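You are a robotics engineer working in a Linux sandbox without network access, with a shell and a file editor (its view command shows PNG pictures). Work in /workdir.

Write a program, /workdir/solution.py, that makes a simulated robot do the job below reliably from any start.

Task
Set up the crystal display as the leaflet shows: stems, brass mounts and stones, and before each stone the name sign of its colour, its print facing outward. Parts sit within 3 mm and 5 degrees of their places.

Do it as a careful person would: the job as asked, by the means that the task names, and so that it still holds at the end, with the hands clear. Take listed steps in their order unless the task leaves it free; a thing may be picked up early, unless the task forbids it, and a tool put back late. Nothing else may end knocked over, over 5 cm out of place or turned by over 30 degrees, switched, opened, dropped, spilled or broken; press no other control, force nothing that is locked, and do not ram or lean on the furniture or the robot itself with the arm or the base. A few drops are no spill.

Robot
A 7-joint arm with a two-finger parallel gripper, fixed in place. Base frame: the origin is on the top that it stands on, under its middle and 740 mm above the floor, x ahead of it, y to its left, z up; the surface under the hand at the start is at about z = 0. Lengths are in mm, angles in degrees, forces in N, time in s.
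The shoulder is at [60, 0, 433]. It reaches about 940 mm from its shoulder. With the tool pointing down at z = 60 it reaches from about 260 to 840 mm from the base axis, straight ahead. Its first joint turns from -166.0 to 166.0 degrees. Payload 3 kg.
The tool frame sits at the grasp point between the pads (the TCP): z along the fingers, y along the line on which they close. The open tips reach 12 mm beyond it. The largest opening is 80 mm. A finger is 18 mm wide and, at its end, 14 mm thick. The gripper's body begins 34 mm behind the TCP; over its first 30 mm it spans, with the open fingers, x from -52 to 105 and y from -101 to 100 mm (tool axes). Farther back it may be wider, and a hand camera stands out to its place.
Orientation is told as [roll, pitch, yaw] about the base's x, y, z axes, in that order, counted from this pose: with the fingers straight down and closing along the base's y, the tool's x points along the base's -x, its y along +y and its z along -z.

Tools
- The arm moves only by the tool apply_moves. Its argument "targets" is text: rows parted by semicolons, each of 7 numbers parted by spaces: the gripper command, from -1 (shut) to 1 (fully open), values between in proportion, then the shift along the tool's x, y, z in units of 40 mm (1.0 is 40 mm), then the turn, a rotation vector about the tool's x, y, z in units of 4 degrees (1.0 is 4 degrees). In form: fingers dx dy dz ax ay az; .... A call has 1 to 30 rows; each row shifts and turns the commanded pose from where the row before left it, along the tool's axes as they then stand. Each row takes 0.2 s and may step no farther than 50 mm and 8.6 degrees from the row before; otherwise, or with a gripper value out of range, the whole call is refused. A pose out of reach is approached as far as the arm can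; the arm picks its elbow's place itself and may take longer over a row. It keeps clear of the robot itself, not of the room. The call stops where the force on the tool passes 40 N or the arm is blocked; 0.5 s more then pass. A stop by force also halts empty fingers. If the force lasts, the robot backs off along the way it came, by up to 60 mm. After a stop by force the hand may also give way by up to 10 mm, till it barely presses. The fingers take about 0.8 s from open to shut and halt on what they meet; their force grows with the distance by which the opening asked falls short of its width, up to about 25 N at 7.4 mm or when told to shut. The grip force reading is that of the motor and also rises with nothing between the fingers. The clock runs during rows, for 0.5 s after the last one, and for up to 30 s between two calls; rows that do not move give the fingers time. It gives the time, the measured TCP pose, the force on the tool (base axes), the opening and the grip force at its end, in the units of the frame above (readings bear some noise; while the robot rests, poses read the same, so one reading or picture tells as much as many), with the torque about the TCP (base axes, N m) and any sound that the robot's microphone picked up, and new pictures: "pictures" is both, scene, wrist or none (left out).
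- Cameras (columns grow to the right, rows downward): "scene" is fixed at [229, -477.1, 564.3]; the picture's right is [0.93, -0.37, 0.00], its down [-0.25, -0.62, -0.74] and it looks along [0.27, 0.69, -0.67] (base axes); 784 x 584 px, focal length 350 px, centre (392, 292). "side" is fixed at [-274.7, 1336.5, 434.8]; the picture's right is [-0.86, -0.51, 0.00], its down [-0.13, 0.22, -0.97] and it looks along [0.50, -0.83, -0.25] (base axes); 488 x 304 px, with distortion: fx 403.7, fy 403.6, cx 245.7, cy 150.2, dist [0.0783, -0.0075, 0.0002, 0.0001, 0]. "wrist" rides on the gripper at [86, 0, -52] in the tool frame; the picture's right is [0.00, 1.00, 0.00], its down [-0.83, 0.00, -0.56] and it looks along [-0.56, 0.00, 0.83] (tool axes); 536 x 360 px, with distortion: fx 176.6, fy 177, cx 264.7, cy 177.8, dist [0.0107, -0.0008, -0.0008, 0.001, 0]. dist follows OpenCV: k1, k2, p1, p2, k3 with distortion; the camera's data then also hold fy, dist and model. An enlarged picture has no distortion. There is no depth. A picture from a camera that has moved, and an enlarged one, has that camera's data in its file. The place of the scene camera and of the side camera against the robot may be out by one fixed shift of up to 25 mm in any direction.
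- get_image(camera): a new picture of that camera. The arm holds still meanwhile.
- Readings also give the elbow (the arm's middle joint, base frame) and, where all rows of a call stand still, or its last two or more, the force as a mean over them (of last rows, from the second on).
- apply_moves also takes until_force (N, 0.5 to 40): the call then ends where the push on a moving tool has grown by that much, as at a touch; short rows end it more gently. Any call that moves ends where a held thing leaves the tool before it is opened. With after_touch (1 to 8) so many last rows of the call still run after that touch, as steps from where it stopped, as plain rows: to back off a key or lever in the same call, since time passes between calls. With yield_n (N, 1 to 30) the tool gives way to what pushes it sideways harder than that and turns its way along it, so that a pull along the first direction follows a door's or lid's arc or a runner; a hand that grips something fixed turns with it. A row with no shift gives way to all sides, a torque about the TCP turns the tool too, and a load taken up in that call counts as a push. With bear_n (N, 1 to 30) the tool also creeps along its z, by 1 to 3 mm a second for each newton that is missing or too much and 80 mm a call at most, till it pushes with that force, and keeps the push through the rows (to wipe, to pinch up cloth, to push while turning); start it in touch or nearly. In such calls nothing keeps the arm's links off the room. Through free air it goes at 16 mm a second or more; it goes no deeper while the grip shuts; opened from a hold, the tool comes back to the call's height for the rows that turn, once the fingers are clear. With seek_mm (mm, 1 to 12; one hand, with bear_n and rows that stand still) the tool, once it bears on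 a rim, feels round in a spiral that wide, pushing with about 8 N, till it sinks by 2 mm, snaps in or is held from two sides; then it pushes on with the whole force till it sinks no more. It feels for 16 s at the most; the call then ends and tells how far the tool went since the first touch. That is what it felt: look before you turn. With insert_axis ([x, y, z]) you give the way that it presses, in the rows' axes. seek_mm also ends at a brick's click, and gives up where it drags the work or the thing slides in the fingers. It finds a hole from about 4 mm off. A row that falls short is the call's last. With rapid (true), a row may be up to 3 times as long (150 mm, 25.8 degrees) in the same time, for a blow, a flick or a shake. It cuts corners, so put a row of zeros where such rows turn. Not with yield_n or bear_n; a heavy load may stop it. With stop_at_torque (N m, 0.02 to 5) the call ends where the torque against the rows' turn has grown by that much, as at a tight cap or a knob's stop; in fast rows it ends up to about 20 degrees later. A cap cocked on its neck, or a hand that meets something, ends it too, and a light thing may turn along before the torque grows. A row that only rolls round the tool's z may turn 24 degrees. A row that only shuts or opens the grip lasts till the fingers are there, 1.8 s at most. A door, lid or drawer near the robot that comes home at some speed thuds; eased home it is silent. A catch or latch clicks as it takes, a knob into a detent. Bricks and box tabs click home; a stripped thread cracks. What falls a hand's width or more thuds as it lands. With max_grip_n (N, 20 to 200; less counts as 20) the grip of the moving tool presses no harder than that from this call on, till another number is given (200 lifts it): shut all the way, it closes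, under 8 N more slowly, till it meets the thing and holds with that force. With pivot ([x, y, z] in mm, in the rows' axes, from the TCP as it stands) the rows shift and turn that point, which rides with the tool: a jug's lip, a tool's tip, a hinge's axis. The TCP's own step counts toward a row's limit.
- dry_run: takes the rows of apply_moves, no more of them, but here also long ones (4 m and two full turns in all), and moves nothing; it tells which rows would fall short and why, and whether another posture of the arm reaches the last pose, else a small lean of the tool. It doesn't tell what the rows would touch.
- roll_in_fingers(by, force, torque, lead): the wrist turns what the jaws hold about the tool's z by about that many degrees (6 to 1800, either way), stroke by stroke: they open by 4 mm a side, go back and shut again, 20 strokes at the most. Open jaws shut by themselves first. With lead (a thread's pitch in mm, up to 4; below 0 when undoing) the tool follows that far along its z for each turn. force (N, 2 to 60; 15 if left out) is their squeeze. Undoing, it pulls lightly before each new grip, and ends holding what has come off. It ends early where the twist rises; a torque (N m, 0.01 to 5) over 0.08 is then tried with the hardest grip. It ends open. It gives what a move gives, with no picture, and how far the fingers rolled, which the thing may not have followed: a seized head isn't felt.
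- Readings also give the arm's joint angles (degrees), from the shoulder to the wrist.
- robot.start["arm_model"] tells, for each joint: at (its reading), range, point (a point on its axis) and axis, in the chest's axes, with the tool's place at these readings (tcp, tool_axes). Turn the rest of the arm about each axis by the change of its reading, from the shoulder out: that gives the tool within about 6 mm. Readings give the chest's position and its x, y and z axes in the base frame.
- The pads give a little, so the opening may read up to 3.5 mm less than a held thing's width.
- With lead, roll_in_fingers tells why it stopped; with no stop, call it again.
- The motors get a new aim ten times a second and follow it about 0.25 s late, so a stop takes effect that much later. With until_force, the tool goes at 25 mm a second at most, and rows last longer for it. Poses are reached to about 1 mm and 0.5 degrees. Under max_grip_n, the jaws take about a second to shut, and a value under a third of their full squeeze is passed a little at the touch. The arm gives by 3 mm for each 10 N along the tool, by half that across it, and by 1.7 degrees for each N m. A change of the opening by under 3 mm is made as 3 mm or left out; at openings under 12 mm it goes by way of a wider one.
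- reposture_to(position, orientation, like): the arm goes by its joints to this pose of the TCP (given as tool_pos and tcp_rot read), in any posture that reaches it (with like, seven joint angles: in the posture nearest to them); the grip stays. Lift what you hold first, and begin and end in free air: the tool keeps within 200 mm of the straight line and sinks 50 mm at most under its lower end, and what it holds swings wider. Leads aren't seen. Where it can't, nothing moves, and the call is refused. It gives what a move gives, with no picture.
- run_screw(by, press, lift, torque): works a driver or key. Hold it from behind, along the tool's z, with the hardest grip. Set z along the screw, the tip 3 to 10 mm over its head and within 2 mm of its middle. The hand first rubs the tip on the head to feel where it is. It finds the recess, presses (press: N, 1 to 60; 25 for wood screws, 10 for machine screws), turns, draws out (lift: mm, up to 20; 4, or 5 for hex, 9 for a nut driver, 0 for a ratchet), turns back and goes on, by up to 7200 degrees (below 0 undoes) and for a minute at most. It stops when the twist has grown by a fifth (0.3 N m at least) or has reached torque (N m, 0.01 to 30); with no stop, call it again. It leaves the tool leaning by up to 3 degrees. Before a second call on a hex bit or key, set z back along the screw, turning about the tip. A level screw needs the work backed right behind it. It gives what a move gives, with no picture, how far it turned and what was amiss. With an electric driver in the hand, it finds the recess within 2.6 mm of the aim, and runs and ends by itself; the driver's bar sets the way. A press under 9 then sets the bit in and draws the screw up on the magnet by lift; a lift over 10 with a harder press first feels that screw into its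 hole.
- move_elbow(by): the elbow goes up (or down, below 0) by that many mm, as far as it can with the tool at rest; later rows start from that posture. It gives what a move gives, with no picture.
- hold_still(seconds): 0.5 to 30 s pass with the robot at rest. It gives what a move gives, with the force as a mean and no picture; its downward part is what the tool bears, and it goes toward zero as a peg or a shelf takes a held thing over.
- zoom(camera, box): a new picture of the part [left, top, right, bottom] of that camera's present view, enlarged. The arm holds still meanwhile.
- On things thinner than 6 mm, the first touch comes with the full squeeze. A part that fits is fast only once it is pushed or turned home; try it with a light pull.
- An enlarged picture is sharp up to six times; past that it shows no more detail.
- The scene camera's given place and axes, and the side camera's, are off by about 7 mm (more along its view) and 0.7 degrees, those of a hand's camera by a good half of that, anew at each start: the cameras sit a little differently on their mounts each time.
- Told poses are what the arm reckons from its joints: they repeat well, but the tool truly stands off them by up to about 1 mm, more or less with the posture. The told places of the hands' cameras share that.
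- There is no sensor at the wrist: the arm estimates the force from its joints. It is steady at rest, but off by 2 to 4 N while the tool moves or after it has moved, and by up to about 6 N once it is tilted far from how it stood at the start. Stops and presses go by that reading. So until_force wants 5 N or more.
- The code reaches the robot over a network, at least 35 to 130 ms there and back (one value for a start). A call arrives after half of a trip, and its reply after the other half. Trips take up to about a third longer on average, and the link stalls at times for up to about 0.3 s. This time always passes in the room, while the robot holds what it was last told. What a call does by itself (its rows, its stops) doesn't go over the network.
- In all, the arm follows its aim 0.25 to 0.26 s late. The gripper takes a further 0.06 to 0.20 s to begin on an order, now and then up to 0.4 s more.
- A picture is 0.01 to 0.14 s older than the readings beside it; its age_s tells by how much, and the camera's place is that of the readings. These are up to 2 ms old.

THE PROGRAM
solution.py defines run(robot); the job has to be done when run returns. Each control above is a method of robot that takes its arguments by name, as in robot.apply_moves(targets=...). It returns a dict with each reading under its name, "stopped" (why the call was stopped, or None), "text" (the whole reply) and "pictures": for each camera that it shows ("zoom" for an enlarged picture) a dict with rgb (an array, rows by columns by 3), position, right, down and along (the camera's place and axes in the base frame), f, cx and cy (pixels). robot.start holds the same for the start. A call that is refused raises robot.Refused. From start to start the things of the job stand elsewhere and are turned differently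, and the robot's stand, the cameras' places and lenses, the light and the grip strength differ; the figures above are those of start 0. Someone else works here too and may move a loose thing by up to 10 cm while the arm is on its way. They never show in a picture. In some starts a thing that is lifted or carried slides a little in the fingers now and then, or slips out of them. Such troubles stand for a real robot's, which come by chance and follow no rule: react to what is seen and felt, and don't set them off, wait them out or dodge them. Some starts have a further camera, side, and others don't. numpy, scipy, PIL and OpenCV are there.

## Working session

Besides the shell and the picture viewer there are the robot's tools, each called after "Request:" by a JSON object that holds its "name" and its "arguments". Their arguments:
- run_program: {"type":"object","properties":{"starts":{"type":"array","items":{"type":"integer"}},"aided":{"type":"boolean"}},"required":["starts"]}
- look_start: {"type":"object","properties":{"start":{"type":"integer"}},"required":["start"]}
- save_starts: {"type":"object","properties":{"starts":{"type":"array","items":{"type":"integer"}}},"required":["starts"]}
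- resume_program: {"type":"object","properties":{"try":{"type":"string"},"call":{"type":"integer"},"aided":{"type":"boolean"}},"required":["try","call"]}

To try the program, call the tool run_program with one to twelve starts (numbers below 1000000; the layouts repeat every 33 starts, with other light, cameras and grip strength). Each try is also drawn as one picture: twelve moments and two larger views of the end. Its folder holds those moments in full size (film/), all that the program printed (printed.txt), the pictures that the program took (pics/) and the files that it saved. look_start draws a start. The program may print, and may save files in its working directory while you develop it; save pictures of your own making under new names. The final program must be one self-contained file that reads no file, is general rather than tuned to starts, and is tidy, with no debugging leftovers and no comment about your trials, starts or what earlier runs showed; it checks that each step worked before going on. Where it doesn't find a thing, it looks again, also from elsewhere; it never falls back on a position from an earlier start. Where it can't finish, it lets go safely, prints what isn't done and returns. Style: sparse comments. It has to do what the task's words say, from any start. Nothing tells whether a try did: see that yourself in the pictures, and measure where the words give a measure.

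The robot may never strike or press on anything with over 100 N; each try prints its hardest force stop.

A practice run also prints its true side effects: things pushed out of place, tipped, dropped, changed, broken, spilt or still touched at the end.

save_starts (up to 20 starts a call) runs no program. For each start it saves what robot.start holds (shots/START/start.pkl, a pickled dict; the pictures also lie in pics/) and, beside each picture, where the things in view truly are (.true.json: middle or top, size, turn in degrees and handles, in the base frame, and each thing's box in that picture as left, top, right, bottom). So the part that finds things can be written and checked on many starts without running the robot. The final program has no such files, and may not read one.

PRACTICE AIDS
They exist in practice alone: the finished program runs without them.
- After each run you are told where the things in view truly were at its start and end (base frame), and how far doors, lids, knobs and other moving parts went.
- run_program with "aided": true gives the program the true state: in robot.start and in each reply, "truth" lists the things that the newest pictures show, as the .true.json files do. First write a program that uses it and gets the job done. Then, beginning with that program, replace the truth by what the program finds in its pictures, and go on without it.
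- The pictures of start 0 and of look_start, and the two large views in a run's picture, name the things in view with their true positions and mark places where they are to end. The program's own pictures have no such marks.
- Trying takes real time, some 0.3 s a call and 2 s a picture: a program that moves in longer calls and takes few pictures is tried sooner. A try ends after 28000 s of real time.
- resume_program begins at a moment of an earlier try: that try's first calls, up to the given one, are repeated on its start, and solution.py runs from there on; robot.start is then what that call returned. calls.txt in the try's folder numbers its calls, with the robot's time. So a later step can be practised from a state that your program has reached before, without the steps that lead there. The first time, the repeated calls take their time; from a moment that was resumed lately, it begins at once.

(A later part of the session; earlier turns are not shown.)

```bash
cd /workdir && cat src/10_kin.py src/20_view.py src/30_shapes.py
```

```text
import itertools
from typing import NamedTuple

import cv2
import numpy as np
from scipy import ndimage, optimize, signal
from scipy.spatial import ConvexHull
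from scipy.spatial.transform import Rotation

# ---------------------------------------------------------------- poses

X, Y, Z = np.eye(3)
DOWN = np.diag([-1.0, 1.0, -1.0])


def unit(v):
    v = np.asarray(v, float)
    return v / np.maximum(np.linalg.norm(v, axis=-1, keepdims=True), 1e-12)


def turn(axis, deg):
    return Rotation.from_rotvec(np.asarray(axis, float) * deg, degrees=True).as_matrix()


def pose(p=(0, 0, 0), R=None):
    T = np.eye(4)
    T[:3, 3] = p
    if R is not None:
        T[:3, :3] = R
    return T


def upright(x, y, z=0.0, yaw=0.0):
    return pose((x, y, z), turn(Z, yaw))


def inv(T):
    return pose(-T[:3, :3].T @ T[:3, 3], T[:3, :3].T)


def apply(T, pts):
    return np.asarray(pts, float) @ T[:3, :3].T + T[:3, 3]


def shifted(T, d):
    return pose(T[:3, 3] + d, T[:3, :3])


def twist(v):
    """Pose from a shift in mm and a rotation vector in degrees."""
    return pose(v[:3], turn(v[3:], 1.0))


def rotvec(R):
    return Rotation.from_matrix(R).as_rotvec(degrees=True)


def yaw_of(T):
    return np.degrees(np.arctan2(T[1, 0], T[0, 0]))


def angle(a, b):
    return np.degrees(np.arccos(np.clip(unit(a) @ unit(b), -1, 1)))


def wrap(deg, period=360.0):
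    return (deg + period / 2) % period - period / 2


# ---------------------------------------------------------------- arm kinematics

SHOULDER = np.array([60.0, 0.0, 433.0])
LINKS = [(0, 0, 0), (0, 0, -90), (0, 316, 90), (82.5, 0, 90), (-82.5, 384, -90), (0, 0, 90), (88, 207, 90)]
JOINT_MIN = np.array([-164.0, -99, -164, 6, -164, -33, -209])
JOINT_MAX = np.array([164.0, 99, 164, 174, 164, 179, 119])
JOINT_SIGN = np.array([1, 1, 1, -1, 1, -1, 1])
JOINT_ZERO = np.array([0, 0, 0, 0, 0, 180, 0])
FLIP = np.diag([-1.0, -1.0, 1.0])
QUARTER = {0: np.eye(3), 90: turn(X, 90).round(), -90: turn(X, -90).round()}


def about_z(rad):
    R = np.zeros(np.shape(rad) + (3, 3))
    R[..., 0, 0] = R[..., 1, 1] = np.cos(rad)
    R[..., 1, 0] = np.sin(rad)
    R[..., 0, 1] = -R[..., 1, 0]
    R[..., 2, 2] = 1
    return R


def link_frames(q):
    """Origins (n, 7, 3) and axes (n, 7, 3, 3) of the links; the last is the tool."""
    t = np.radians(np.atleast_2d(q) * JOINT_SIGN + JOINT_ZERO)
    p, R = np.tile(SHOULDER, (len(t), 1)), np.tile(np.eye(3), (len(t), 1, 1))
    origins, axes = [], []
    for k, (a, d, alpha) in enumerate(LINKS):
        p = p + a * R[:, :, 0]
        R = R @ QUARTER[alpha] @ about_z(t[:, k])
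        p = p + d * R[:, :, 2]
        origins.append(p)
        axes.append(R)
    axes[-1] = axes[-1] @ FLIP
    return np.stack(origins, 1), np.stack(axes, 1)


def tool_pose(q):
    p, R = link_frames(q)
    return pose(p[0, 6], R[0, 6])


def joint_room(q):
    return np.minimum(q - JOINT_MIN, JOINT_MAX - q)


def postures(T, step=3.0):
    """All joint sets that reach a tool pose, sampled over the last joint."""
    q7 = np.radians(np.tile(np.arange(JOINT_MIN[6], JOINT_MAX[6], step), 2))
    branch = np.repeat([1, -1], len(q7) // 2)
    R6 = T[:3, :3] @ FLIP @ about_z(-q7) @ QUARTER[-90]
    V = T[:3, 3] - 207 * T[:3, 2] - 88 * R6[:, :, 0] - SHOULDER
    upper, fore = np.hypot(82.5, 316), np.hypot(82.5, 384)
    bend = ((V ** 2).sum(1) - upper ** 2 - fore ** 2) / (2 * upper * fore)
    q4 = -np.arccos(np.clip(bend, -1, 1)) - np.arctan2(82.5, 316) - np.arctan2(82.5, 384)
    vx = 82.5 * np.cos(q4) + 316 * np.sin(q4) - 82.5
    vy = -82.5 * np.sin(q4) + 316 * np.cos(q4) + 384
    V6 = np.einsum('nij,ni->nj', R6, V)
    ratio = vy / np.maximum(np.hypot(V6[:, 0], V6[:, 1]), 1e-9)
    q6 = np.arctan2(V6[:, 0], V6[:, 1]) + branch * np.arccos(np.clip(ratio, -1, 1))
    R5 = R6 @ about_z(-q6) @ QUARTER[-90]
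    V5 = np.einsum('nij,ni->nj', R5, V)
    q5 = np.arctan2(-V5[:, 1] * np.sign(vx), V5[:, 0] * np.sign(vx))
    R3 = R5 @ about_z(-q5) @ QUARTER[90] @ about_z(-q4) @ QUARTER[-90]
    found = []
    for s in (1, -1):
        q1 = np.arctan2(s * R3[:, 1, 2], s * R3[:, 0, 2])
        q2 = s * np.arccos(np.clip(R3[:, 2, 2], -1, 1))
        q3 = np.arctan2(s * R3[:, 2, 1], -s * R3[:, 2, 0])
        q = (np.degrees(np.stack([q1, q2, q3, q4, q5, q6, q7], 1)) - JOINT_ZERO) * JOINT_SIGN
        q[:, :6] = wrap(q[:, :6])
        found.append(q[(abs(bend) < 1) & (abs(ratio) < 1) & (joint_room(q).min(1) > 0)])
    return np.concatenate(found)


def track(q, T, rounds=5):
    """Carries joint sets to a nearby tool pose by the least joint motion; also gives the miss in mm."""
    q = np.atleast_2d(q).astype(float)
    for k in range(rounds + 1):
        p, R = link_frames(q)
        spin = Rotation.from_matrix(T[:3, :3] @ R[:, 6].transpose(0, 2, 1)).as_rotvec()
        error = np.concatenate([T[:3, 3] - p[:, 6], 300 * spin], 1)
        if k == rounds or abs(error).max() < 0.02:
            return q, np.linalg.norm(error, axis=1)
        axis = R[:, :, :, 2] * JOINT_SIGN[:, None]
        J = np.concatenate([np.cross(axis, p[:, 6:] - p), 300 * axis], 2)
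        pull = np.linalg.solve(J.transpose(0, 2, 1) @ J + 9 * np.eye(6), error[..., None])
        q = np.clip(q + np.clip(np.degrees(J @ pull)[..., 0], -20, 20), JOINT_MIN, JOINT_MAX)


# ---------------------------------------------------------------- pictures

CAMERA = pose((86, 0, -52), np.stack([Y, unit([-0.8262, 0, -0.5634]), unit([-0.5634, 0, 0.8262])], 1))


class Block(NamedTuple):
    """A box, or a cylinder about its z, by its pose and half sizes."""
    T: np.ndarray
    half: np.ndarray
    round: bool = False

    def moved(self, T):
        return self._replace(T=T @ self.T)

    def grown(self, by):
        return self._replace(half=self.half + by)

    def distance(self, pts):
        c = abs((pts - self.T[:3, 3]) @ self.T[:3, :3])
        if self.round:
            out = np.stack([np.hypot(c[..., 0], c[..., 1]), c[..., 2]], -1) - self.half[1:]
        else:
            out = c - self.half
        return np.sqrt((np.maximum(out, 0) ** 2).sum(-1)) + np.minimum(out.max(-1), 0)

    def hides(self, eye, pts):
        o = (eye - self.T[:3, 3]) @ self.T[:3, :3]
        d = (pts - eye) @ self.T[:3, :3]
        d = np.where(abs(d) < 1e-9, 1e-9, d)
        a, b = (-self.half - o) / d, (self.half - o) / d
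        near, far = np.minimum(a, b).max(-1), np.maximum(a, b).min(-1)
        if self.round:
            dd = (d[..., :2] ** 2).sum(-1)
            mid = -(d[..., :2] @ o[:2]) / dd
            span = np.sqrt(np.maximum(mid ** 2 - (o[:2] @ o[:2] - self.half[0] ** 2) / dd, 0))
            near, far = np.maximum(near, mid - span), np.minimum(far, mid + span)
        return (near < far) & (near < 1) & (far > 0)


def box(low, high):
    low, high = np.array(low, float), np.array(high, float)
    return Block(pose((low + high) / 2), (high - low) / 2)


def drum(radius, low, high, x=0.0, y=0.0):
    return Block(pose((x, y, (low + high) / 2)), np.array([radius, radius, (high - low) / 2]), True)


def hand_blocks(opening):
    blocks = [box((-23, -104, -100), (23, 104, -32))]
    for s in (-1, 1):
        blocks.append(Block(pose((0, s * (opening / 2 + 7.5), 2.5)), np.array([10.0, 8, 10])))
        blocks.append(Block(pose((0, s * (opening / 2 + 16), -21)), np.array([11.5, 12, 14])))
    return blocks


class View:
    """A picture of the wrist camera, with the pose it was taken from."""

    def __init__(self, picture, tool, opening):
        self.rgb = np.ascontiguousarray(picture['rgb'])
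        axes = np.stack([picture['right'], picture['down'], picture['along']], 1)
        self.told = pose(picture['position'], Rotation.from_matrix(axes).as_matrix())
        self.focal = np.array([picture['f'], picture.get('fy', picture['f'])], float)
        self.centre = np.array([picture['cx'], picture['cy']], float) - 0.5
        self.dist = np.array(picture.get('dist', np.zeros(5)), float)
        self.size = np.array(self.rgb.shape[1::-1])
        self.tool, self.opening = tool, opening
        self.smooth = cv2.GaussianBlur(self.rgb.astype(np.float32), (0, 0), 0.7)
        self.mount(np.eye(4))

    def mount(self, error):
        self.T = self.told @ error
        self.eye = self.T[:3, 3]
        return self

    def project(self, pts):
        c = (pts - self.eye) @ self.T[:3, :3]
        n = c[..., :2] / np.maximum(c[..., 2:], 1e-3)
        if self.dist.any():
            k1, k2, p1, p2, _ = self.dist
            x, y = np.clip(n[..., 0], -3, 3), np.clip(n[..., 1], -3, 3)
            r2 = x * x + y * y
            k = 1 + k1 * r2 + k2 * r2 * r2
            n = np.stack([x * k + 2 * p1 * x * y + p2 * (r2 + 2 * x * x),
                          y * k + p1 * (r2 + 2 * y * y) + 2 * p2 * x * y], -1)
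        return np.clip(n * self.focal + self.centre, -2e4, 2e4)

    def rays(self, uv):
        K = np.array([[self.focal[0], 0, self.centre[0]], [0, self.focal[1], self.centre[1]], [0, 0, 1]])
        n = cv2.undistortPoints(np.asarray(uv, float).reshape(-1, 1, 2), K, self.dist).reshape(-1, 2)
        return unit(np.c_[n, np.ones(len(n))]) @ self.T[:3, :3].T

    def on_level(self, uv, z):
        d = self.rays(uv)
        return self.eye + d * (z - self.eye[2]) / np.minimum(d[:, 2:], -1e-3)

    def inside(self, uv, border=1):
        return ((uv >= border) & (uv <= self.size - 1 - border)).all(-1)

    def sees(self, pts, blocks=()):
        seen = self.inside(self.project(pts), 2)
        for block in [b.moved(self.tool) for b in hand_blocks(self.opening)] + list(blocks):
            seen &= ~block.hides(self.eye, pts)
        return seen

    def sample(self, uv, image=None):
        image = self.smooth if image is None else image
        flat = uv.reshape(-1, uv.shape[-2], 2).astype(np.float32)
        out = cv2.remap(image, flat, None, cv2.INTER_LINEAR, borderMode=cv2.BORDER_REPLICATE)
        return out.reshape(uv.shape[:-1] + image.shape[2:])

    def colours(self, pts):
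        return self.sample(self.project(pts))


# ---------------------------------------------------------------- shapes

def ring(radius, z, sides=48, x=0.0, y=0.0, phase=0.0):
    a = np.radians(phase + np.arange(sides) * 360 / sides)
    return np.stack([x + radius * np.cos(a), y + radius * np.sin(a), np.full(sides, float(z))], 1)


def lathe(profile, sides=48, phase=0.0):
    return np.concatenate([ring(r, z, sides if r else 1, phase=phase) for r, z in profile])


def frame(x0, x1, y0, y1, z):
    return np.array([[x0, y0, z], [x1, y0, z], [x1, y1, z], [x0, y1, z]], float)


def corners(block):
    x, y, z = block.half
    return apply(block.T, np.concatenate([frame(-x, x, -y, y, -z), frame(-x, x, -y, y, z)]))


class Shape:
    """Convex bodies and loops drawn on upward faces, with the blocks that enclose them."""

    def __init__(self, bodies, blocks, loops=(), crease=0.5):
        self.bodies, self.blocks, self.planes = bodies, blocks, []
        edges = []
        for points in bodies:
            hull = ConvexHull(points)
            face, side = np.nonzero(hull.neighbors > np.arange(len(hull.simplices))[:, None])
            n1, n2 = hull.equations[face, :3], hull.equations[hull.neighbors[face, side], :3]
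            a, b = (points[hull.simplices[face, (side + k) % 3]] for k in (1, 2))
            fold = (n1 * n2).sum(1)
            edges.append(np.c_[a, b, n1, n2, crease * (fold < 0.93)][fold < 0.99999])
            self.planes.append(np.unique(hull.equations.round(5), axis=0))
        for loop in loops:
            edges.append(np.c_[loop, np.roll(loop, 1, 0), np.tile([0, 0, 1, 0, 0, 1, 1], (len(loop), 1))])
        self.edges = np.concatenate(edges)
        self.points = np.concatenate(bodies)
        self.height = self.points[:, 2].max()
        self.middle = (self.points.min(0) + self.points.max(0)) / 2
        self.radius = np.linalg.norm(self.points - self.middle, axis=1).max()

    def hides(self, eye, pts):
        hidden = np.zeros(len(pts), bool)
        for planes in self.planes:
            slope = (pts - eye) @ planes[:, :3].T
            cut = -(planes[:, :3] @ eye + planes[:, 3] + 0.15) / np.where(abs(slope) < 1e-9, 1e-9, slope)
            near, far = np.where(slope < 0, cut, 0).max(1), np.where(slope < 0, 1, cut).min(1)
            hidden |= near < np.minimum(far, 1)
        return hidden

    def outline(self, eye, spacing):
        """Points, directions and weights of the edges seen from eye (all in the shape's frame)."""
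        e = self.edges
        front = [((eye - e[:, :3]) * e[:, k:k + 3]).sum(1) > 0 for k in (6, 9)]
        worth = np.where(front[0] != front[1], 1.0, (front[0] & front[1]) * e[:, 12])
        e, worth = e[worth > 0], worth[worth > 0]
        count = np.ceil(np.linalg.norm(e[:, 3:6] - e[:, :3], axis=1) / spacing).astype(int)
        part = (np.arange(count.sum()) - np.repeat(count.cumsum() - count, count) + 0.5) / np.repeat(count, count)
        e, worth, count = (np.repeat(v, count, 0) for v in (e, worth, count))
        run = e[:, 3:6] - e[:, :3]
        pts = e[:, :3] + part[:, None] * run
        way = unit(np.where(e[:, 12:] > 0, run, np.cross(e[:, 6:9] + e[:, 9:12], eye - pts)))
        weight = worth * np.linalg.norm(np.cross(way, unit(eye - pts)), axis=1) * abs((run * way).sum(1)) / count
        keep = weight > 0.02
        if len(self.planes) > 1:
            keep &= ~self.hides(eye, pts)
        return pts[keep], way[keep], weight[keep]


def slab(depth, length, height, loops=()):
    block = box((-depth / 2, -length / 2, 0), (depth / 2, length / 2, height))
    return Shape([corners(block)], [block], loops)


def stem_shape(length):
    return Shape([lathe([(4.2, 0), (5, 0.8), (5, length - 0.8), (4.2, length)], 32)], [drum(5, 0, length)], crease=0.3)


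def prism(sides, shoulder, height):
    return Shape([lathe([(15.25, 0), (14.4, shoulder), (0, height)], sides)], [drum(15.25, 0, height)])


def egg(radius, middle, half, taper):
    a = np.radians(np.arange(-48, 90, 9.2))
    profile = np.c_[radius * np.cos(a) * (1 - taper * np.sin(a)), middle + half * np.sin(a)]
    bodies = [lathe(list(profile) + [(0, middle + half)], 40), lathe([(15.2, 0), (15.2, 6.2)], 40)]
    return Shape(bodies, [drum(radius + 0.3, 6, middle + half), drum(15.2, 0, 6)], crease=0)


# The base's frame: x from its front to its back, y to the left, origin under the middle.
BASE_TOP = 30.0
HOLE_X, SLOT_X = 18.0, -34.0
PLACES = 62.0 * np.arange(2, -3, -1)
BASE = slab(110, 320, BASE_TOP,
            [ring(r, BASE_TOP, 24, HOLE_X, y) for y in PLACES for r in (5.2, 8.5)]
            + [frame(SLOT_X - 2.3, SLOT_X + 2.3, y - 25.3, y + 25.3, BASE_TOP) for y in PLACES])
STEM_RACK = slab(60, 250, 35)
SIGN_RACK = slab(210, 74, 18)
STEM_SEATS = [pose((0, 50 * k, 10)) for k in range(-2, 3)]
SIGN_SEATS = [pose((40 * k, 0, 10)) for k in range(-2, 3)]

SHEET_WIDTH, SHEET_HEIGHT, SHEET_LEAN = 432.0, 308.0, 30.0
SHEET = pose(R=turn(Y, SHEET_LEAN - 90))
LEAFLET = Shape([apply(SHEET, corners(box((0, -SHEET_WIDTH / 2, -1), (SHEET_HEIGHT, SHEET_WIDTH / 2, 0))))],
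                [box((0, -SHEET_WIDTH / 2, -120), (SHEET_HEIGHT, SHEET_WIDTH / 2, 0)).moved(SHEET)])

PLATE = box((-200, -135, 70), (150, 215, 100))
STAND = [PLATE, drum(110, 0, 70), drum(35, 100, 1500, -172, 170), drum(75, 100, 245, 60),
         box((-100, -98, 100), (60, 98, 240))]


class Grip(NamedTuple):
    """Where the fingers close: their turn about the part's axis, their height on it and the width there."""
    yaw: float
    height: float
    width: float
    cost: float = 0.0


class Kind(NamedTuple):
    """A sort of part: its shape, the turns that leave it the same, its grips and how deep it sits in its seat."""
    name: str
    shape: Shape
    turns: np.ndarray
    grips: list
    depth: float


def every(step):
    return np.arange(0, 360, step, dtype=float)


ANY = every(15)
SIGN = Kind('sign', slab(3.6, 50, 32), every(360),
            [Grip(yaw + flip, height, width, cost) for flip in (0, 180)
             for yaw, height, width, cost in ((90, 26, 3.6, 0), (90, 33, 3.6, 1.5), (0, 27, 50, 3))], 8.0)
STEM_LENGTHS = (60, 60, 90, 90, 120)
STEMS = {n: Kind('stem', stem_shape(n), ANY, [Grip(0, n - h, 10, c) for h, c in ((22, 0), (14, 0.3), (5, 1.5))], 20.0)
         for n in set(STEM_LENGTHS)}
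MOUNT = Kind('mount', Shape([lathe([(19.5, 19.5), (19.5, 25.3)]), lathe([(12, 0), (12, 19.5)])],
                            [drum(19.5, 19.5, 25.3), drum(12, 0, 19.5)], [ring(15.8, 25.3)]),
             ANY, [Grip(0, 22, 39)], 14.0)
STONES = {
    'purple': Kind('stone', prism(6, 47, 65), every(60), [Grip(0, 37, 25.4)], 6.0),
    'pink': Kind('stone', egg(21.5, 21.2, 21.5, 0), ANY, [Grip(0, 23, 43)], 6.0),
    'green': Kind('stone', egg(19.65, 29.1, 28, 0.16), ANY, [Grip(0, 28, 39.8)], 6.0),
    'blue': Kind('stone', prism(4, 57, 69), every(90), [Grip(45, 41, 20.7)], 6.0),
    'yellow': Kind('stone', prism(6, 31, 51), every(60), [Grip(0, 23, 25.4)], 6.0),
}
HUES = {'purple': 280, 'pink': 352, 'green': 140, 'blue': 226, 'yellow': 42}
```

```bash
cd /workdir && cat src/40_fit.py src/45_layout.py src/47_scene.py src/48_leaflet.py
```

```text
# ---------------------------------------------------------------- fitting shapes to edges

FREE = np.eye(6)


class Edges:
    """The visible edges of a shape in one view."""

    def __init__(self, shape, T, view, blocks=()):
        eye = apply(inv(T), view.eye)
        spacing = max(shape.radius / 40, 4 * np.linalg.norm(eye - shape.middle) / view.focal[0])
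        own, way, weight = shape.outline(eye, spacing)
        pts = apply(T, own)
        keep = view.sees(pts, blocks) & (pts[:, 2] > -5)
        self.view, self.own, self.weight, pts = view, own[keep], weight[keep], pts[keep]
        self.whole = weight.sum()
        self.uv = view.project(pts)
        self.along = unit(view.project(apply(T, self.own + 0.05 * way[keep])) - self.uv)
        self.normal = self.along[:, ::-1] * [1, -1]
        slope = np.stack([((view.project(pts + 0.05 * T[:3, k]) - self.uv) * self.normal).sum(1) / 0.05
                          for k in range(3)], 1)
        self.jacobian = np.c_[slope, np.radians(np.cross(self.own, slope))]

    def contrast(self, step, count):
        """Edge strength across each edge point, at steps from -count to count."""
        across = np.arange(-count - 1, count + 2)[:, None] * step * self.normal[:, None] + self.uv[:, None]
        colour = sum(self.view.sample(across + t * self.along[:, None]) for t in (-1.5, 0, 1.5)) / 3
        level = ndimage.uniform_filter1d(np.linalg.norm(colour, axis=-1), 11, mode='nearest')
        return np.linalg.norm(colour[:, 2:] - colour[:, :-2], axis=-1) / (level[:, 1:-1] + 40)

    def offsets(self, reach):
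        """Offset in pixels to the best edge within reach, and its strength from 0 to 1."""
        count = int(np.ceil(reach)) + 1
        g = self.contrast(1.0, count)
        mid = g[:, 1:-1]
        peaks = np.where((mid >= g[:, :-2]) & (mid > g[:, 2:]), strength(mid), 0)
        k = (peaks * np.exp(-0.5 * (np.arange(1 - count, count) / reach) ** 2)).argmax(1)
        i = np.arange(len(g))
        a, b, c = g[i, k], g[i, k + 1], g[i, k + 2]
        return k + 1 - count + np.clip(0.5 * (a - c) / np.minimum(a - 2 * b + c, -1e-6), -0.5, 0.5), peaks[i, k]


def strength(contrast):
    return contrast ** 2 / (contrast ** 2 + 0.07 ** 2)


class Fit(NamedTuple):
    T: np.ndarray
    score: float
    seen: float


def edges_in(shape, T, views, blocks):
    return [e for e in (Edges(shape, T, v, blocks) for v in views) if len(e.uv) > 3]


def search(edges, ways, spread, rng):
    """The step within the spread that lays the most edge points on edges."""
    tables, slopes = [], []
    for e in edges:
        J = e.jacobian @ ways.T
        step = max(1.0, np.linalg.norm(J * spread, axis=1).max() * 1.3 / 24)
        table = ndimage.gaussian_filter1d(strength(e.contrast(step, 24)), 0.7)
        tables.append((table - 0.5 * table.mean(1, keepdims=True)) * e.weight[:, None])
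        slopes.append(J / step)
    every = max(1, sum(map(len, tables)) // 350)
    table, J = np.concatenate(tables)[::every], np.concatenate(slopes)[::every]
    table = table / np.concatenate([e.weight for e in edges])[::every].sum()
    steps = np.r_[np.zeros((1, len(spread))), rng.uniform(-1, 1, (400 * len(spread), len(spread)))]
    for k in range(5):
        at = np.clip(np.rint(steps * spread @ J.T).astype(int) + 24, 0, 48)
        score = table[np.arange(len(table)), at].sum(1) - 0.02 * (steps ** 2).mean(1)
        best = steps[np.argsort(-score)[:max(3, 24 >> k)]]
        near = np.repeat(best, 360 // len(best), 0)
        steps = np.r_[best, np.clip(near + rng.normal(0, 0.2 * 0.55 ** k, near.shape), -1.1, 1.1)]
    return best[0] * spread


def fit(shape, T, views, ways, spread, blocks=(), trust=None):
    """Moves a shape along the given twists, by up to about the spread, onto the edges in the views."""
    ways, spread = np.array(ways, float), np.array(spread, float)
    stiff = 1 / np.array(spread if trust is None else trust, float) ** 2
    rng, total = np.random.default_rng(0), np.zeros(len(spread))
    for scale in (1, 0.3, 0.1):
        edges = edges_in(shape, T, views, blocks)
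        if not edges or max(abs(e.jacobian @ ways.T * spread * scale).max() for e in edges) < 2.5:
            break
        step = search(edges, ways, spread * scale, rng)
        T, total = T @ twist(step @ ways), total + step
    for reach in (3.0, 2.0, 1.5, 1.5):
        edges = edges_in(shape, T, views, blocks)
        if not edges:
            return Fit(T, 0.0, 0.0)
        J = np.concatenate([e.jacobian for e in edges]) @ ways.T
        weight = np.concatenate([e.weight for e in edges])
        off, sure = np.concatenate([e.offsets(reach) for e in edges], 1)
        step = np.zeros(len(spread))
        for _ in range(3):
            w = weight / weight.mean() * sure / (1 + ((off - J @ step) / (0.4 * reach)) ** 2) / 4
            step = np.linalg.solve(J.T * w @ J + np.diag(stiff), J.T * w @ off - stiff * total)
        T, total = T @ twist(step @ ways), total + step
    score = weight @ (sure * np.exp(-0.5 * ((off - J @ step) / 1.2) ** 2)) / weight.sum()
    return Fit(T, score, weight.sum() / np.mean([e.whole for e in edges]))


def calibrate(views, poses, error, blocks):
    """The camera's error on its mount and the base's pose, from views in which the base was fitted."""
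    terms = []
    for view, T in zip(views, poses):
        e = Edges(BASE, T, view, blocks)
        off, sure = e.offsets(1.5)
        terms.append((e, e.uv + off[:, None] * e.normal, np.sqrt(sure * e.weight / e.weight.mean())))
    start = upright(*poses[0][:2, 3], 0, yaw_of(poses[0]))

    def residuals(v):
        out = [v[:3] / 6, v[3:6] / 0.8, v[9:] / 0.4]
        for (e, uv, w), slack in zip(terms, v[9:].reshape(-1, 3)):
            pts = apply(start @ upright(*v[6:8], 0, v[8]), e.own) + slack
            miss = ((e.view.mount(twist(v[:6])).project(pts) - uv) * e.normal).sum(1)
            out.append(0.4 * w * np.arctan(miss))
        return np.concatenate(out)

    v = np.r_[error[:3, 3], rotvec(error[:3, :3]), np.zeros(3), np.ravel([T[:3, 3] - start[:3, 3] for T in poses])]
    v = optimize.least_squares(residuals, v, method='lm', max_nfev=3000).x
    return twist(v[:6]), start @ upright(*v[6:8], 0, v[8])


# ---------------------------------------------------------------- the layout of the table

CELL = 3.0


def level_grid(T, x_range, y_range, z, cell=CELL):
    x, y = np.meshgrid(np.arange(*x_range, cell), np.arange(*y_range, cell), indexing='ij')
    return apply(T, np.stack([x, y, np.full(x.shape, float(z))], -1))


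def mosaic(views, pts, blocks):
    """Colours of a grid of points, mostly from the nearest view, and which of them were seen."""
    total, weight = np.zeros(pts.shape), np.zeros(pts.shape[:2])
    for view in views:
        w = view.sees(pts, blocks) * (500 / np.linalg.norm(pts - view.eye, axis=-1)) ** 10
        total += w[..., None] * view.colours(pts)
        weight += w
    return total / np.maximum(weight, 1e-12)[..., None], weight > 0


def mat_colour(rgb):
    """The colour of the dark, grey mat among some pixels."""
    rgb = rgb.reshape(-1, 3)
    dark = rgb[rgb.max(1) <= np.percentile(rgb.max(1), 45)]
    spread = np.ptp(dark, axis=1) / (dark.max(1) + 10)
    return np.median(dark[spread <= np.percentile(spread, 60)], 0)


def stands_out(rgb, mat):
    """0 on the mat, 1 where a pixel is brighter or more coloured than it."""
    level = np.log((rgb + 8) / (mat + 8))
    return np.clip(np.maximum((level.max(-1) - 0.35) / 0.35, (np.ptp(level, axis=-1) - 0.22) / 0.2), 0, 1)


def find_table(views):
    """Pose of the mat's middle (x toward the wall), its half sizes and its colour."""
    pts = level_grid(np.eye(4), (-400, 1150), (-1050, 1050), 0, 4.0)
    rgb, seen = mosaic(views, pts, [b.grown(12) for b in STAND])
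    near = seen & (np.linalg.norm(pts[..., :2] - SHOULDER[:2], axis=-1) < 480)
    mat = mat_colour(rgb[near])
    dark = ndimage.binary_opening(seen & (stands_out(rgb, mat) < 0.5), iterations=2)
    labels, count = ndimage.label(dark)
    share = ndimage.sum(near, labels, np.arange(1, count + 1))
    xy = pts[np.isin(labels, 1 + np.nonzero(share > 0.12 * share.max())[0])][::3, :2]
    best = None
    for yaw in np.arange(-90, 90, 0.5):
        low, high = np.percentile(xy @ turn(Z, yaw)[:2, :2], [0.1, 99.9], axis=0)
        size = high - low
        if size[0] < size[1] and (best is None or size.prod() < best[0]):
            best = size.prod(), yaw, (low + high) / 2, size / 2
    _, yaw, middle, half = best
    T = upright(0, 0, 0, yaw) @ upright(*middle, 0, 0 if middle[0] > 0 else 180)
    return T, half, mat


def rectangles(views, table, half, mat, shape, blocks, count=3):
    """Likely poses of a wooden block that stands on the mat, best first."""
    sx, sy, sz = shape.blocks[0].half
    pts = level_grid(table, (-half[0], half[0]), (-half[1], half[1]), 2 * sz, 4.0)
    rgb, seen = mosaic(views, pts, blocks)
    image = np.where(seen, stands_out(rgb, mat), 0.3).astype(np.float32)
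    room = (half - abs(apply(inv(table), pts)[..., :2])).min(-1)
    n = int(np.hypot(sx, sy) / 4) + 6
    x, y = np.meshgrid(*[np.arange(-n, n + 1) * 4.0] * 2, indexing='ij')
    scores, yaws = [], np.arange(-90, 90, 3)
    for yaw in yaws:
        c, s = np.cos(np.radians(yaw)), np.sin(np.radians(yaw))
        out = np.maximum(abs(c * x + s * y) - sx, abs(c * y - s * x) - sy)
        inner, border = (out < -2) & (out > -22), (out > 5) & (out < 18)
        scores.append(cv2.filter2D(image, -1, (inner / inner.sum() - border / border.sum()).astype(np.float32)))
    top, which = np.where(room > 50, np.max(scores, 0), -1), np.argmax(scores, 0)
    found = []
    for _ in range(count):
        i = np.unravel_index(top.argmax(), top.shape)
        found.append(upright(*pts[i][:2], 0, yaw_of(table) + yaws[which[i]]))
        top[np.linalg.norm(pts - pts[i], axis=-1) < 50] = -1
    return found


LEVEL = FREE[[0, 1, 5]]


def find_block(views, table, half, mat, shape, blocks, turns=(0,)):
    fits = [fit(shape, T @ upright(0, 0, 0, t), views, LEVEL, (12, 12, 4), blocks)
            for T in rectangles(views, table, half, mat, shape, blocks) for t in turns]
    return max(fits, key=lambda f: f.score * min(1, f.seen))


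def find_leaflet(views, table, half, mat):
    """The leaflet's pose, from the bright stretch of its lower edge."""
    pts = level_grid(table, (-half[0], half[0]), (-half[1], half[1]), 0, 4.0)
    rgb, seen = mosaic(views, pts, STAND)
    level = np.log((rgb + 8) / (mat + 8))
    paper = (seen * np.clip((level.min(-1) - 0.4) / 0.3, 0, 1) * np.clip((0.55 - np.ptp(level, axis=-1)) / 0.2, 0, 1))
    x, y = np.meshgrid(*[np.arange(-70, 71) * 4.0] * 2, indexing='ij')
    found = []
    for yaw in range(-21, 22, 3):
        c, s = np.cos(np.radians(yaw)), np.sin(np.radians(yaw))
        deep, aside = c * x + s * y, abs(c * y - s * x) - SHEET_WIDTH / 2
        inner = (deep > 2) & (deep < 150) & (aside < -0.3 * deep)
        border = (deep < -2) & (deep > -30) & (aside < 0)
        ends = (abs(deep) < 20) & (aside > 8) & (aside < 40)
        kernel = inner / inner.sum() - 0.6 * border / border.sum() - 0.3 * ends / ends.sum()
        score = cv2.filter2D(paper.astype(np.float32), -1, kernel.astype(np.float32))
        i = np.unravel_index(score.argmax(), score.shape)
        found.append((score[i], upright(*pts[i][:2], 0, yaw_of(table) + yaw)))
    found.sort(key=lambda f: -f[0])
    return max((fit(LEAFLET, T, views, LEVEL, (15, 25, 4), STAND) for _, T in found[:2]), key=lambda f: f.score)


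# ---------------------------------------------------------------- what stands where

class Thing:
    """A shape at a pose, which is counted from its holder if it sits in one."""

    def __init__(self, shape, T, kind=None, colour=None, holder=None):
        self.shape, self.kind, self.colour = shape, kind, colour
        self.holder, self.local = holder, T

    @property
    def T(self):
        return self.holder.T @ self.local if self.holder else self.local

    @T.setter
    def T(self, T):
        self.local = inv(self.holder.T) @ T if self.holder else T

    @property
    def blocks(self):
        return [b.moved(self.T) for b in self.shape.blocks]

    @property
    def points(self):
        return apply(self.T, self.shape.points)

    @property
    def middle(self):
        return apply(self.T, self.shape.middle)

    def __str__(self):
        size = '%d mm ' % self.shape.height if self.kind.name == 'stem' else ''
        return size + (self.colour + ' ' if self.colour else '') + self.kind.name


def hue_and_chroma(rgb, grey):
    level = np.float32((rgb + 6) / (grey + 6))
    hue = cv2.cvtColor(level.reshape(-1, 1, 3), cv2.COLOR_RGB2HSV)[:, 0, 0].reshape(level.shape[:-1])
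    return hue, np.ptp(np.log(level), axis=-1)


def hue_misses(hue):
    return abs(wrap(np.asarray(hue)[..., None] - np.array(list(HUES.values()))))


def silhouette(shape, T, view, corner=(0, 0), size=None):
    mask = np.zeros((view.size if size is None else size)[::-1], np.uint8)
    for body in shape.bodies:
        uv = np.int32(8 * (view.project(apply(T, body)) - corner))
        cv2.fillConvexPoly(mask, cv2.convexHull(uv), 1, shift=3)
    return mask > 0


def rests(kind):
    """The poses in which a part can lie still on a flat top."""
    azimuth = kind.grips[0].yaw + 90
    tilts, centre = np.arange(0, 181, 1.0), kind.shape.points.mean(0)
    leans = [turn(Y, t) @ turn(Z, -azimuth) for t in tilts]
    height = np.array([-((kind.shape.points - centre) @ R[2]).min() for R in leans])
    stable = np.nonzero(height == ndimage.minimum_filter1d(height, 61, mode='mirror'))[0]
    return [pose((0, 0, -(kind.shape.points @ leans[i][2]).min()), leans[i]) for i in stable]


def ways_in(axes, T, picks):
    """Twists of a thing at T that shift it along, or turn it about, the axes of another frame."""
    rel = inv(axes) @ T
    R, p = rel[:3, :3], rel[:3, 3]
    ways = np.block([[R, np.zeros((3, 3))], [np.radians(np.cross(np.eye(3), p)) @ R, R]])
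    return ways[picks]


def level_ways(shape, T):
    return ways_in(pose(apply(T, shape.middle)), T, [0, 1, 5])


class Blob(NamedTuple):
    view: View
    mask: np.ndarray
    free: np.ndarray
    colour: str
    uv: np.ndarray
    grain: float

    def overlap(self, shape, T):
        reach = int(95 / self.grain)
        low = np.maximum(self.uv.astype(int) - reach, 0)
        high = np.minimum(self.uv.astype(int) + reach, self.view.size)
        cut = np.s_[low[1]:high[1], low[0]:high[0]]
        drawn = silhouette(shape, T, self.view, low, high - low) & self.free[cut]
        return (drawn & self.mask[cut]).sum() / (drawn | self.mask[cut]).sum()


class Scene:
    """The table with its fixed things and the parts found so far."""

    def __init__(self, views):
        self.table, self.half, self.mat = find_table(views)
        self.leaflet = Thing(LEAFLET, find_leaflet(views, self.table, self.half, self.mat).T)
        self.things, self.parts = [self.leaflet], []
        self.room = [box((-3000, -3000, -100), (3000, 3000, 0)),
                     box((self.half[0] + 15, -2000, 0), (2000, 2000, 2000)).moved(self.table)]
        for shape, turns in ((BASE, (0, 180)), (STEM_RACK, (0,)), (SIGN_RACK, (0,))):
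            blocks = [b.grown(3) for b in self.blocks()]
            self.things.append(Thing(shape, find_block(views, self.table, self.half, self.mat, shape, blocks, turns).T))
        self.base, self.stem_rack, self.sign_rack = self.things[1:]

    def blocks(self, *without):
        return STAND + [b for t in self.things + self.parts if t not in without for b in t.blocks]

    def on_mat(self, pts, border=0.0):
        return (abs(apply(inv(self.table), pts)[..., :2]) < self.half - border).all(-1)

    def blobs(self, view):
        """Patches on the mat that no known thing accounts for."""
        u, v = np.meshgrid(*[np.arange(0, n, 2) + 0.5 for n in view.size])
        ground = view.on_level(np.c_[u.ravel(), v.ravel()], 0)
        free = self.on_mat(ground, 3)
        free[free] = view.sees(ground[free], [b.grown(3.5) for b in self.blocks()])
        free = free.reshape(u.shape).repeat(2, 0).repeat(2, 1)[:view.size[1], :view.size[0]]
        if free.sum() < 400:
            return []
        grey = mat_colour(view.smooth[free])
        hue, chroma = hue_and_chroma(view.smooth, grey)
        bright = ((view.smooth + 6) / (grey + 6)).min(-1) > 2.3
        names = list(HUES)
        which = np.where(chroma > 0.2, hue_misses(hue).argmin(-1), names.index('yellow'))
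        found = []
        for k, colour in enumerate(names):
            mask = ndimage.binary_opening(free & ((chroma > 0.33) | bright) & (which == k), np.ones((2, 2)))
            count, labels, stats, middles = cv2.connectedComponentsWithStats(np.uint8(ndimage.binary_fill_holes(mask)))
            for i in range(1, count):
                grain = np.linalg.norm(view.on_level(middles[i], 20) - view.eye) / view.focal[0]
                if stats[i, cv2.CC_STAT_AREA] > max(12, 260 / grain ** 2):
                    found.append(Blob(view, labels == i, free, colour, middles[i], grain))
        return found

    def explain(self, blob, views, wanted, lying):
        """The wanted part, as a thing, that fits a blob best, with the score of that fit."""
        guesses = []
        for kind, colour in wanted:
            brass = kind.name != 'stone'
            if blob.colour == colour or (blob.colour == 'yellow' and brass):
                for rest in rests(kind) if lying else [np.eye(4)]:
                    stands = abs(rest[2, 2]) > 0.99
                    period = 360 / len(kind.turns) if stands else 360
                    tries = []
                    for yaw in np.arange(0, period, 15):
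                        T = upright(0, 0, 0, yaw) @ rest
                        middle = apply(T, kind.shape.middle)
                        T = shifted(T, blob.view.on_level(blob.uv, middle[2])[0] - middle)
                        tries.append((blob.overlap(kind.shape, T), Thing(kind.shape, T, kind, colour)))
                    guesses.append(max(tries, key=lambda t: t[0]))
        best = 0.0, None
        for _, thing in sorted(guesses, key=lambda g: -g[0])[:3]:
            near = sorted(views, key=lambda v: np.linalg.norm(v.eye - thing.middle) / v.focal[0])
            near = [v for v in near if v.sees(thing.middle[None], self.blocks())[0]][:3] or [blob.view]
            found = fit(thing.shape, thing.T, near, level_ways(thing.shape, thing.T), (12, 12, 12), self.blocks())
            thing.T = found.T
            best = max(best, (found.score * blob.overlap(thing.shape, found.T), thing), key=lambda b: b[0])
        return best


# ---------------------------------------------------------------- reading the leaflet

def read_design(view, T):
    """Colour and stem length for each place, from the leaflet's view from above and its finished display."""
    pts = level_grid(T @ SHEET, (4, SHEET_HEIGHT / 2 - 12), (6 - SHEET_WIDTH / 2, SHEET_WIDTH / 2 - 6), 0, 0.5)
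    pts = pts[::-1, ::-1]
    rgb = view.colours(pts)
    paper = cv2.blur(cv2.dilate(cv2.blur(rgb, (9, 9)), np.ones((121, 61))), (61, 61))
    hue, chroma = hue_and_chroma(rgb, paper)
    ink = view.sees(pts) & ((chroma > 0.25) | (rgb.sum(-1) < 0.6 * paper.sum(-1)))
    ink = ndimage.binary_opening(ndimage.binary_fill_holes(ndimage.binary_opening(ink, np.ones((4, 4)))))
    count, labels, stats, _ = cv2.connectedComponentsWithStats(np.uint8(ink))
    large = 1 + np.argsort(-stats[1:, cv2.CC_STAT_AREA])[:2]
    if count < 3:
        return None
    figure, plan = sorted(large, key=lambda i: stats[i, 4] / stats[i, 2:4].prod())
    left, top, width, height, _ = stats[plan]
    if abs(width / height - 320 / 110) > 0.4:
        return None
    row = int(top + height * (0.5 - HOLE_X / 110))
    spots = [np.s_[row - 5:row + 6, u - 5:u + 6] for u in np.int32(left + width * (0.5 - PLACES / 320))]
    misses = np.array([np.median(hue_misses(hue[s].ravel()), 0) for s in spots])
    places, picks = optimize.linear_sum_assignment(misses)
    colours = [list(HUES)[k] for k in picks]

    mask = (labels == figure)[:, stats[figure, 0]:stats[figure, 0] + stats[figure, 2]]
    upper, lower = len(mask) - mask.argmax(0), mask[::-1].argmax(0)
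    peaks = signal.find_peaks(upper, prominence=15, distance=25)[0]
    if len(peaks) != len(PLACES) or misses[places, picks].max() > 35:
        return None
    front = np.arange(len(lower) // 10, len(lower) * 8 // 10)
    rise = upper[peaks] - np.polyval(np.polyfit(front, lower[front], 1), peaks)
    stones = np.array([STONES[c].shape.height for c in colours])
    match, lengths = max((np.corrcoef(rise, stones + n)[0, 1], n) for n in itertools.permutations(STEM_LENGTHS))
    return list(zip(colours, lengths)) if match > 0.97 else None
```

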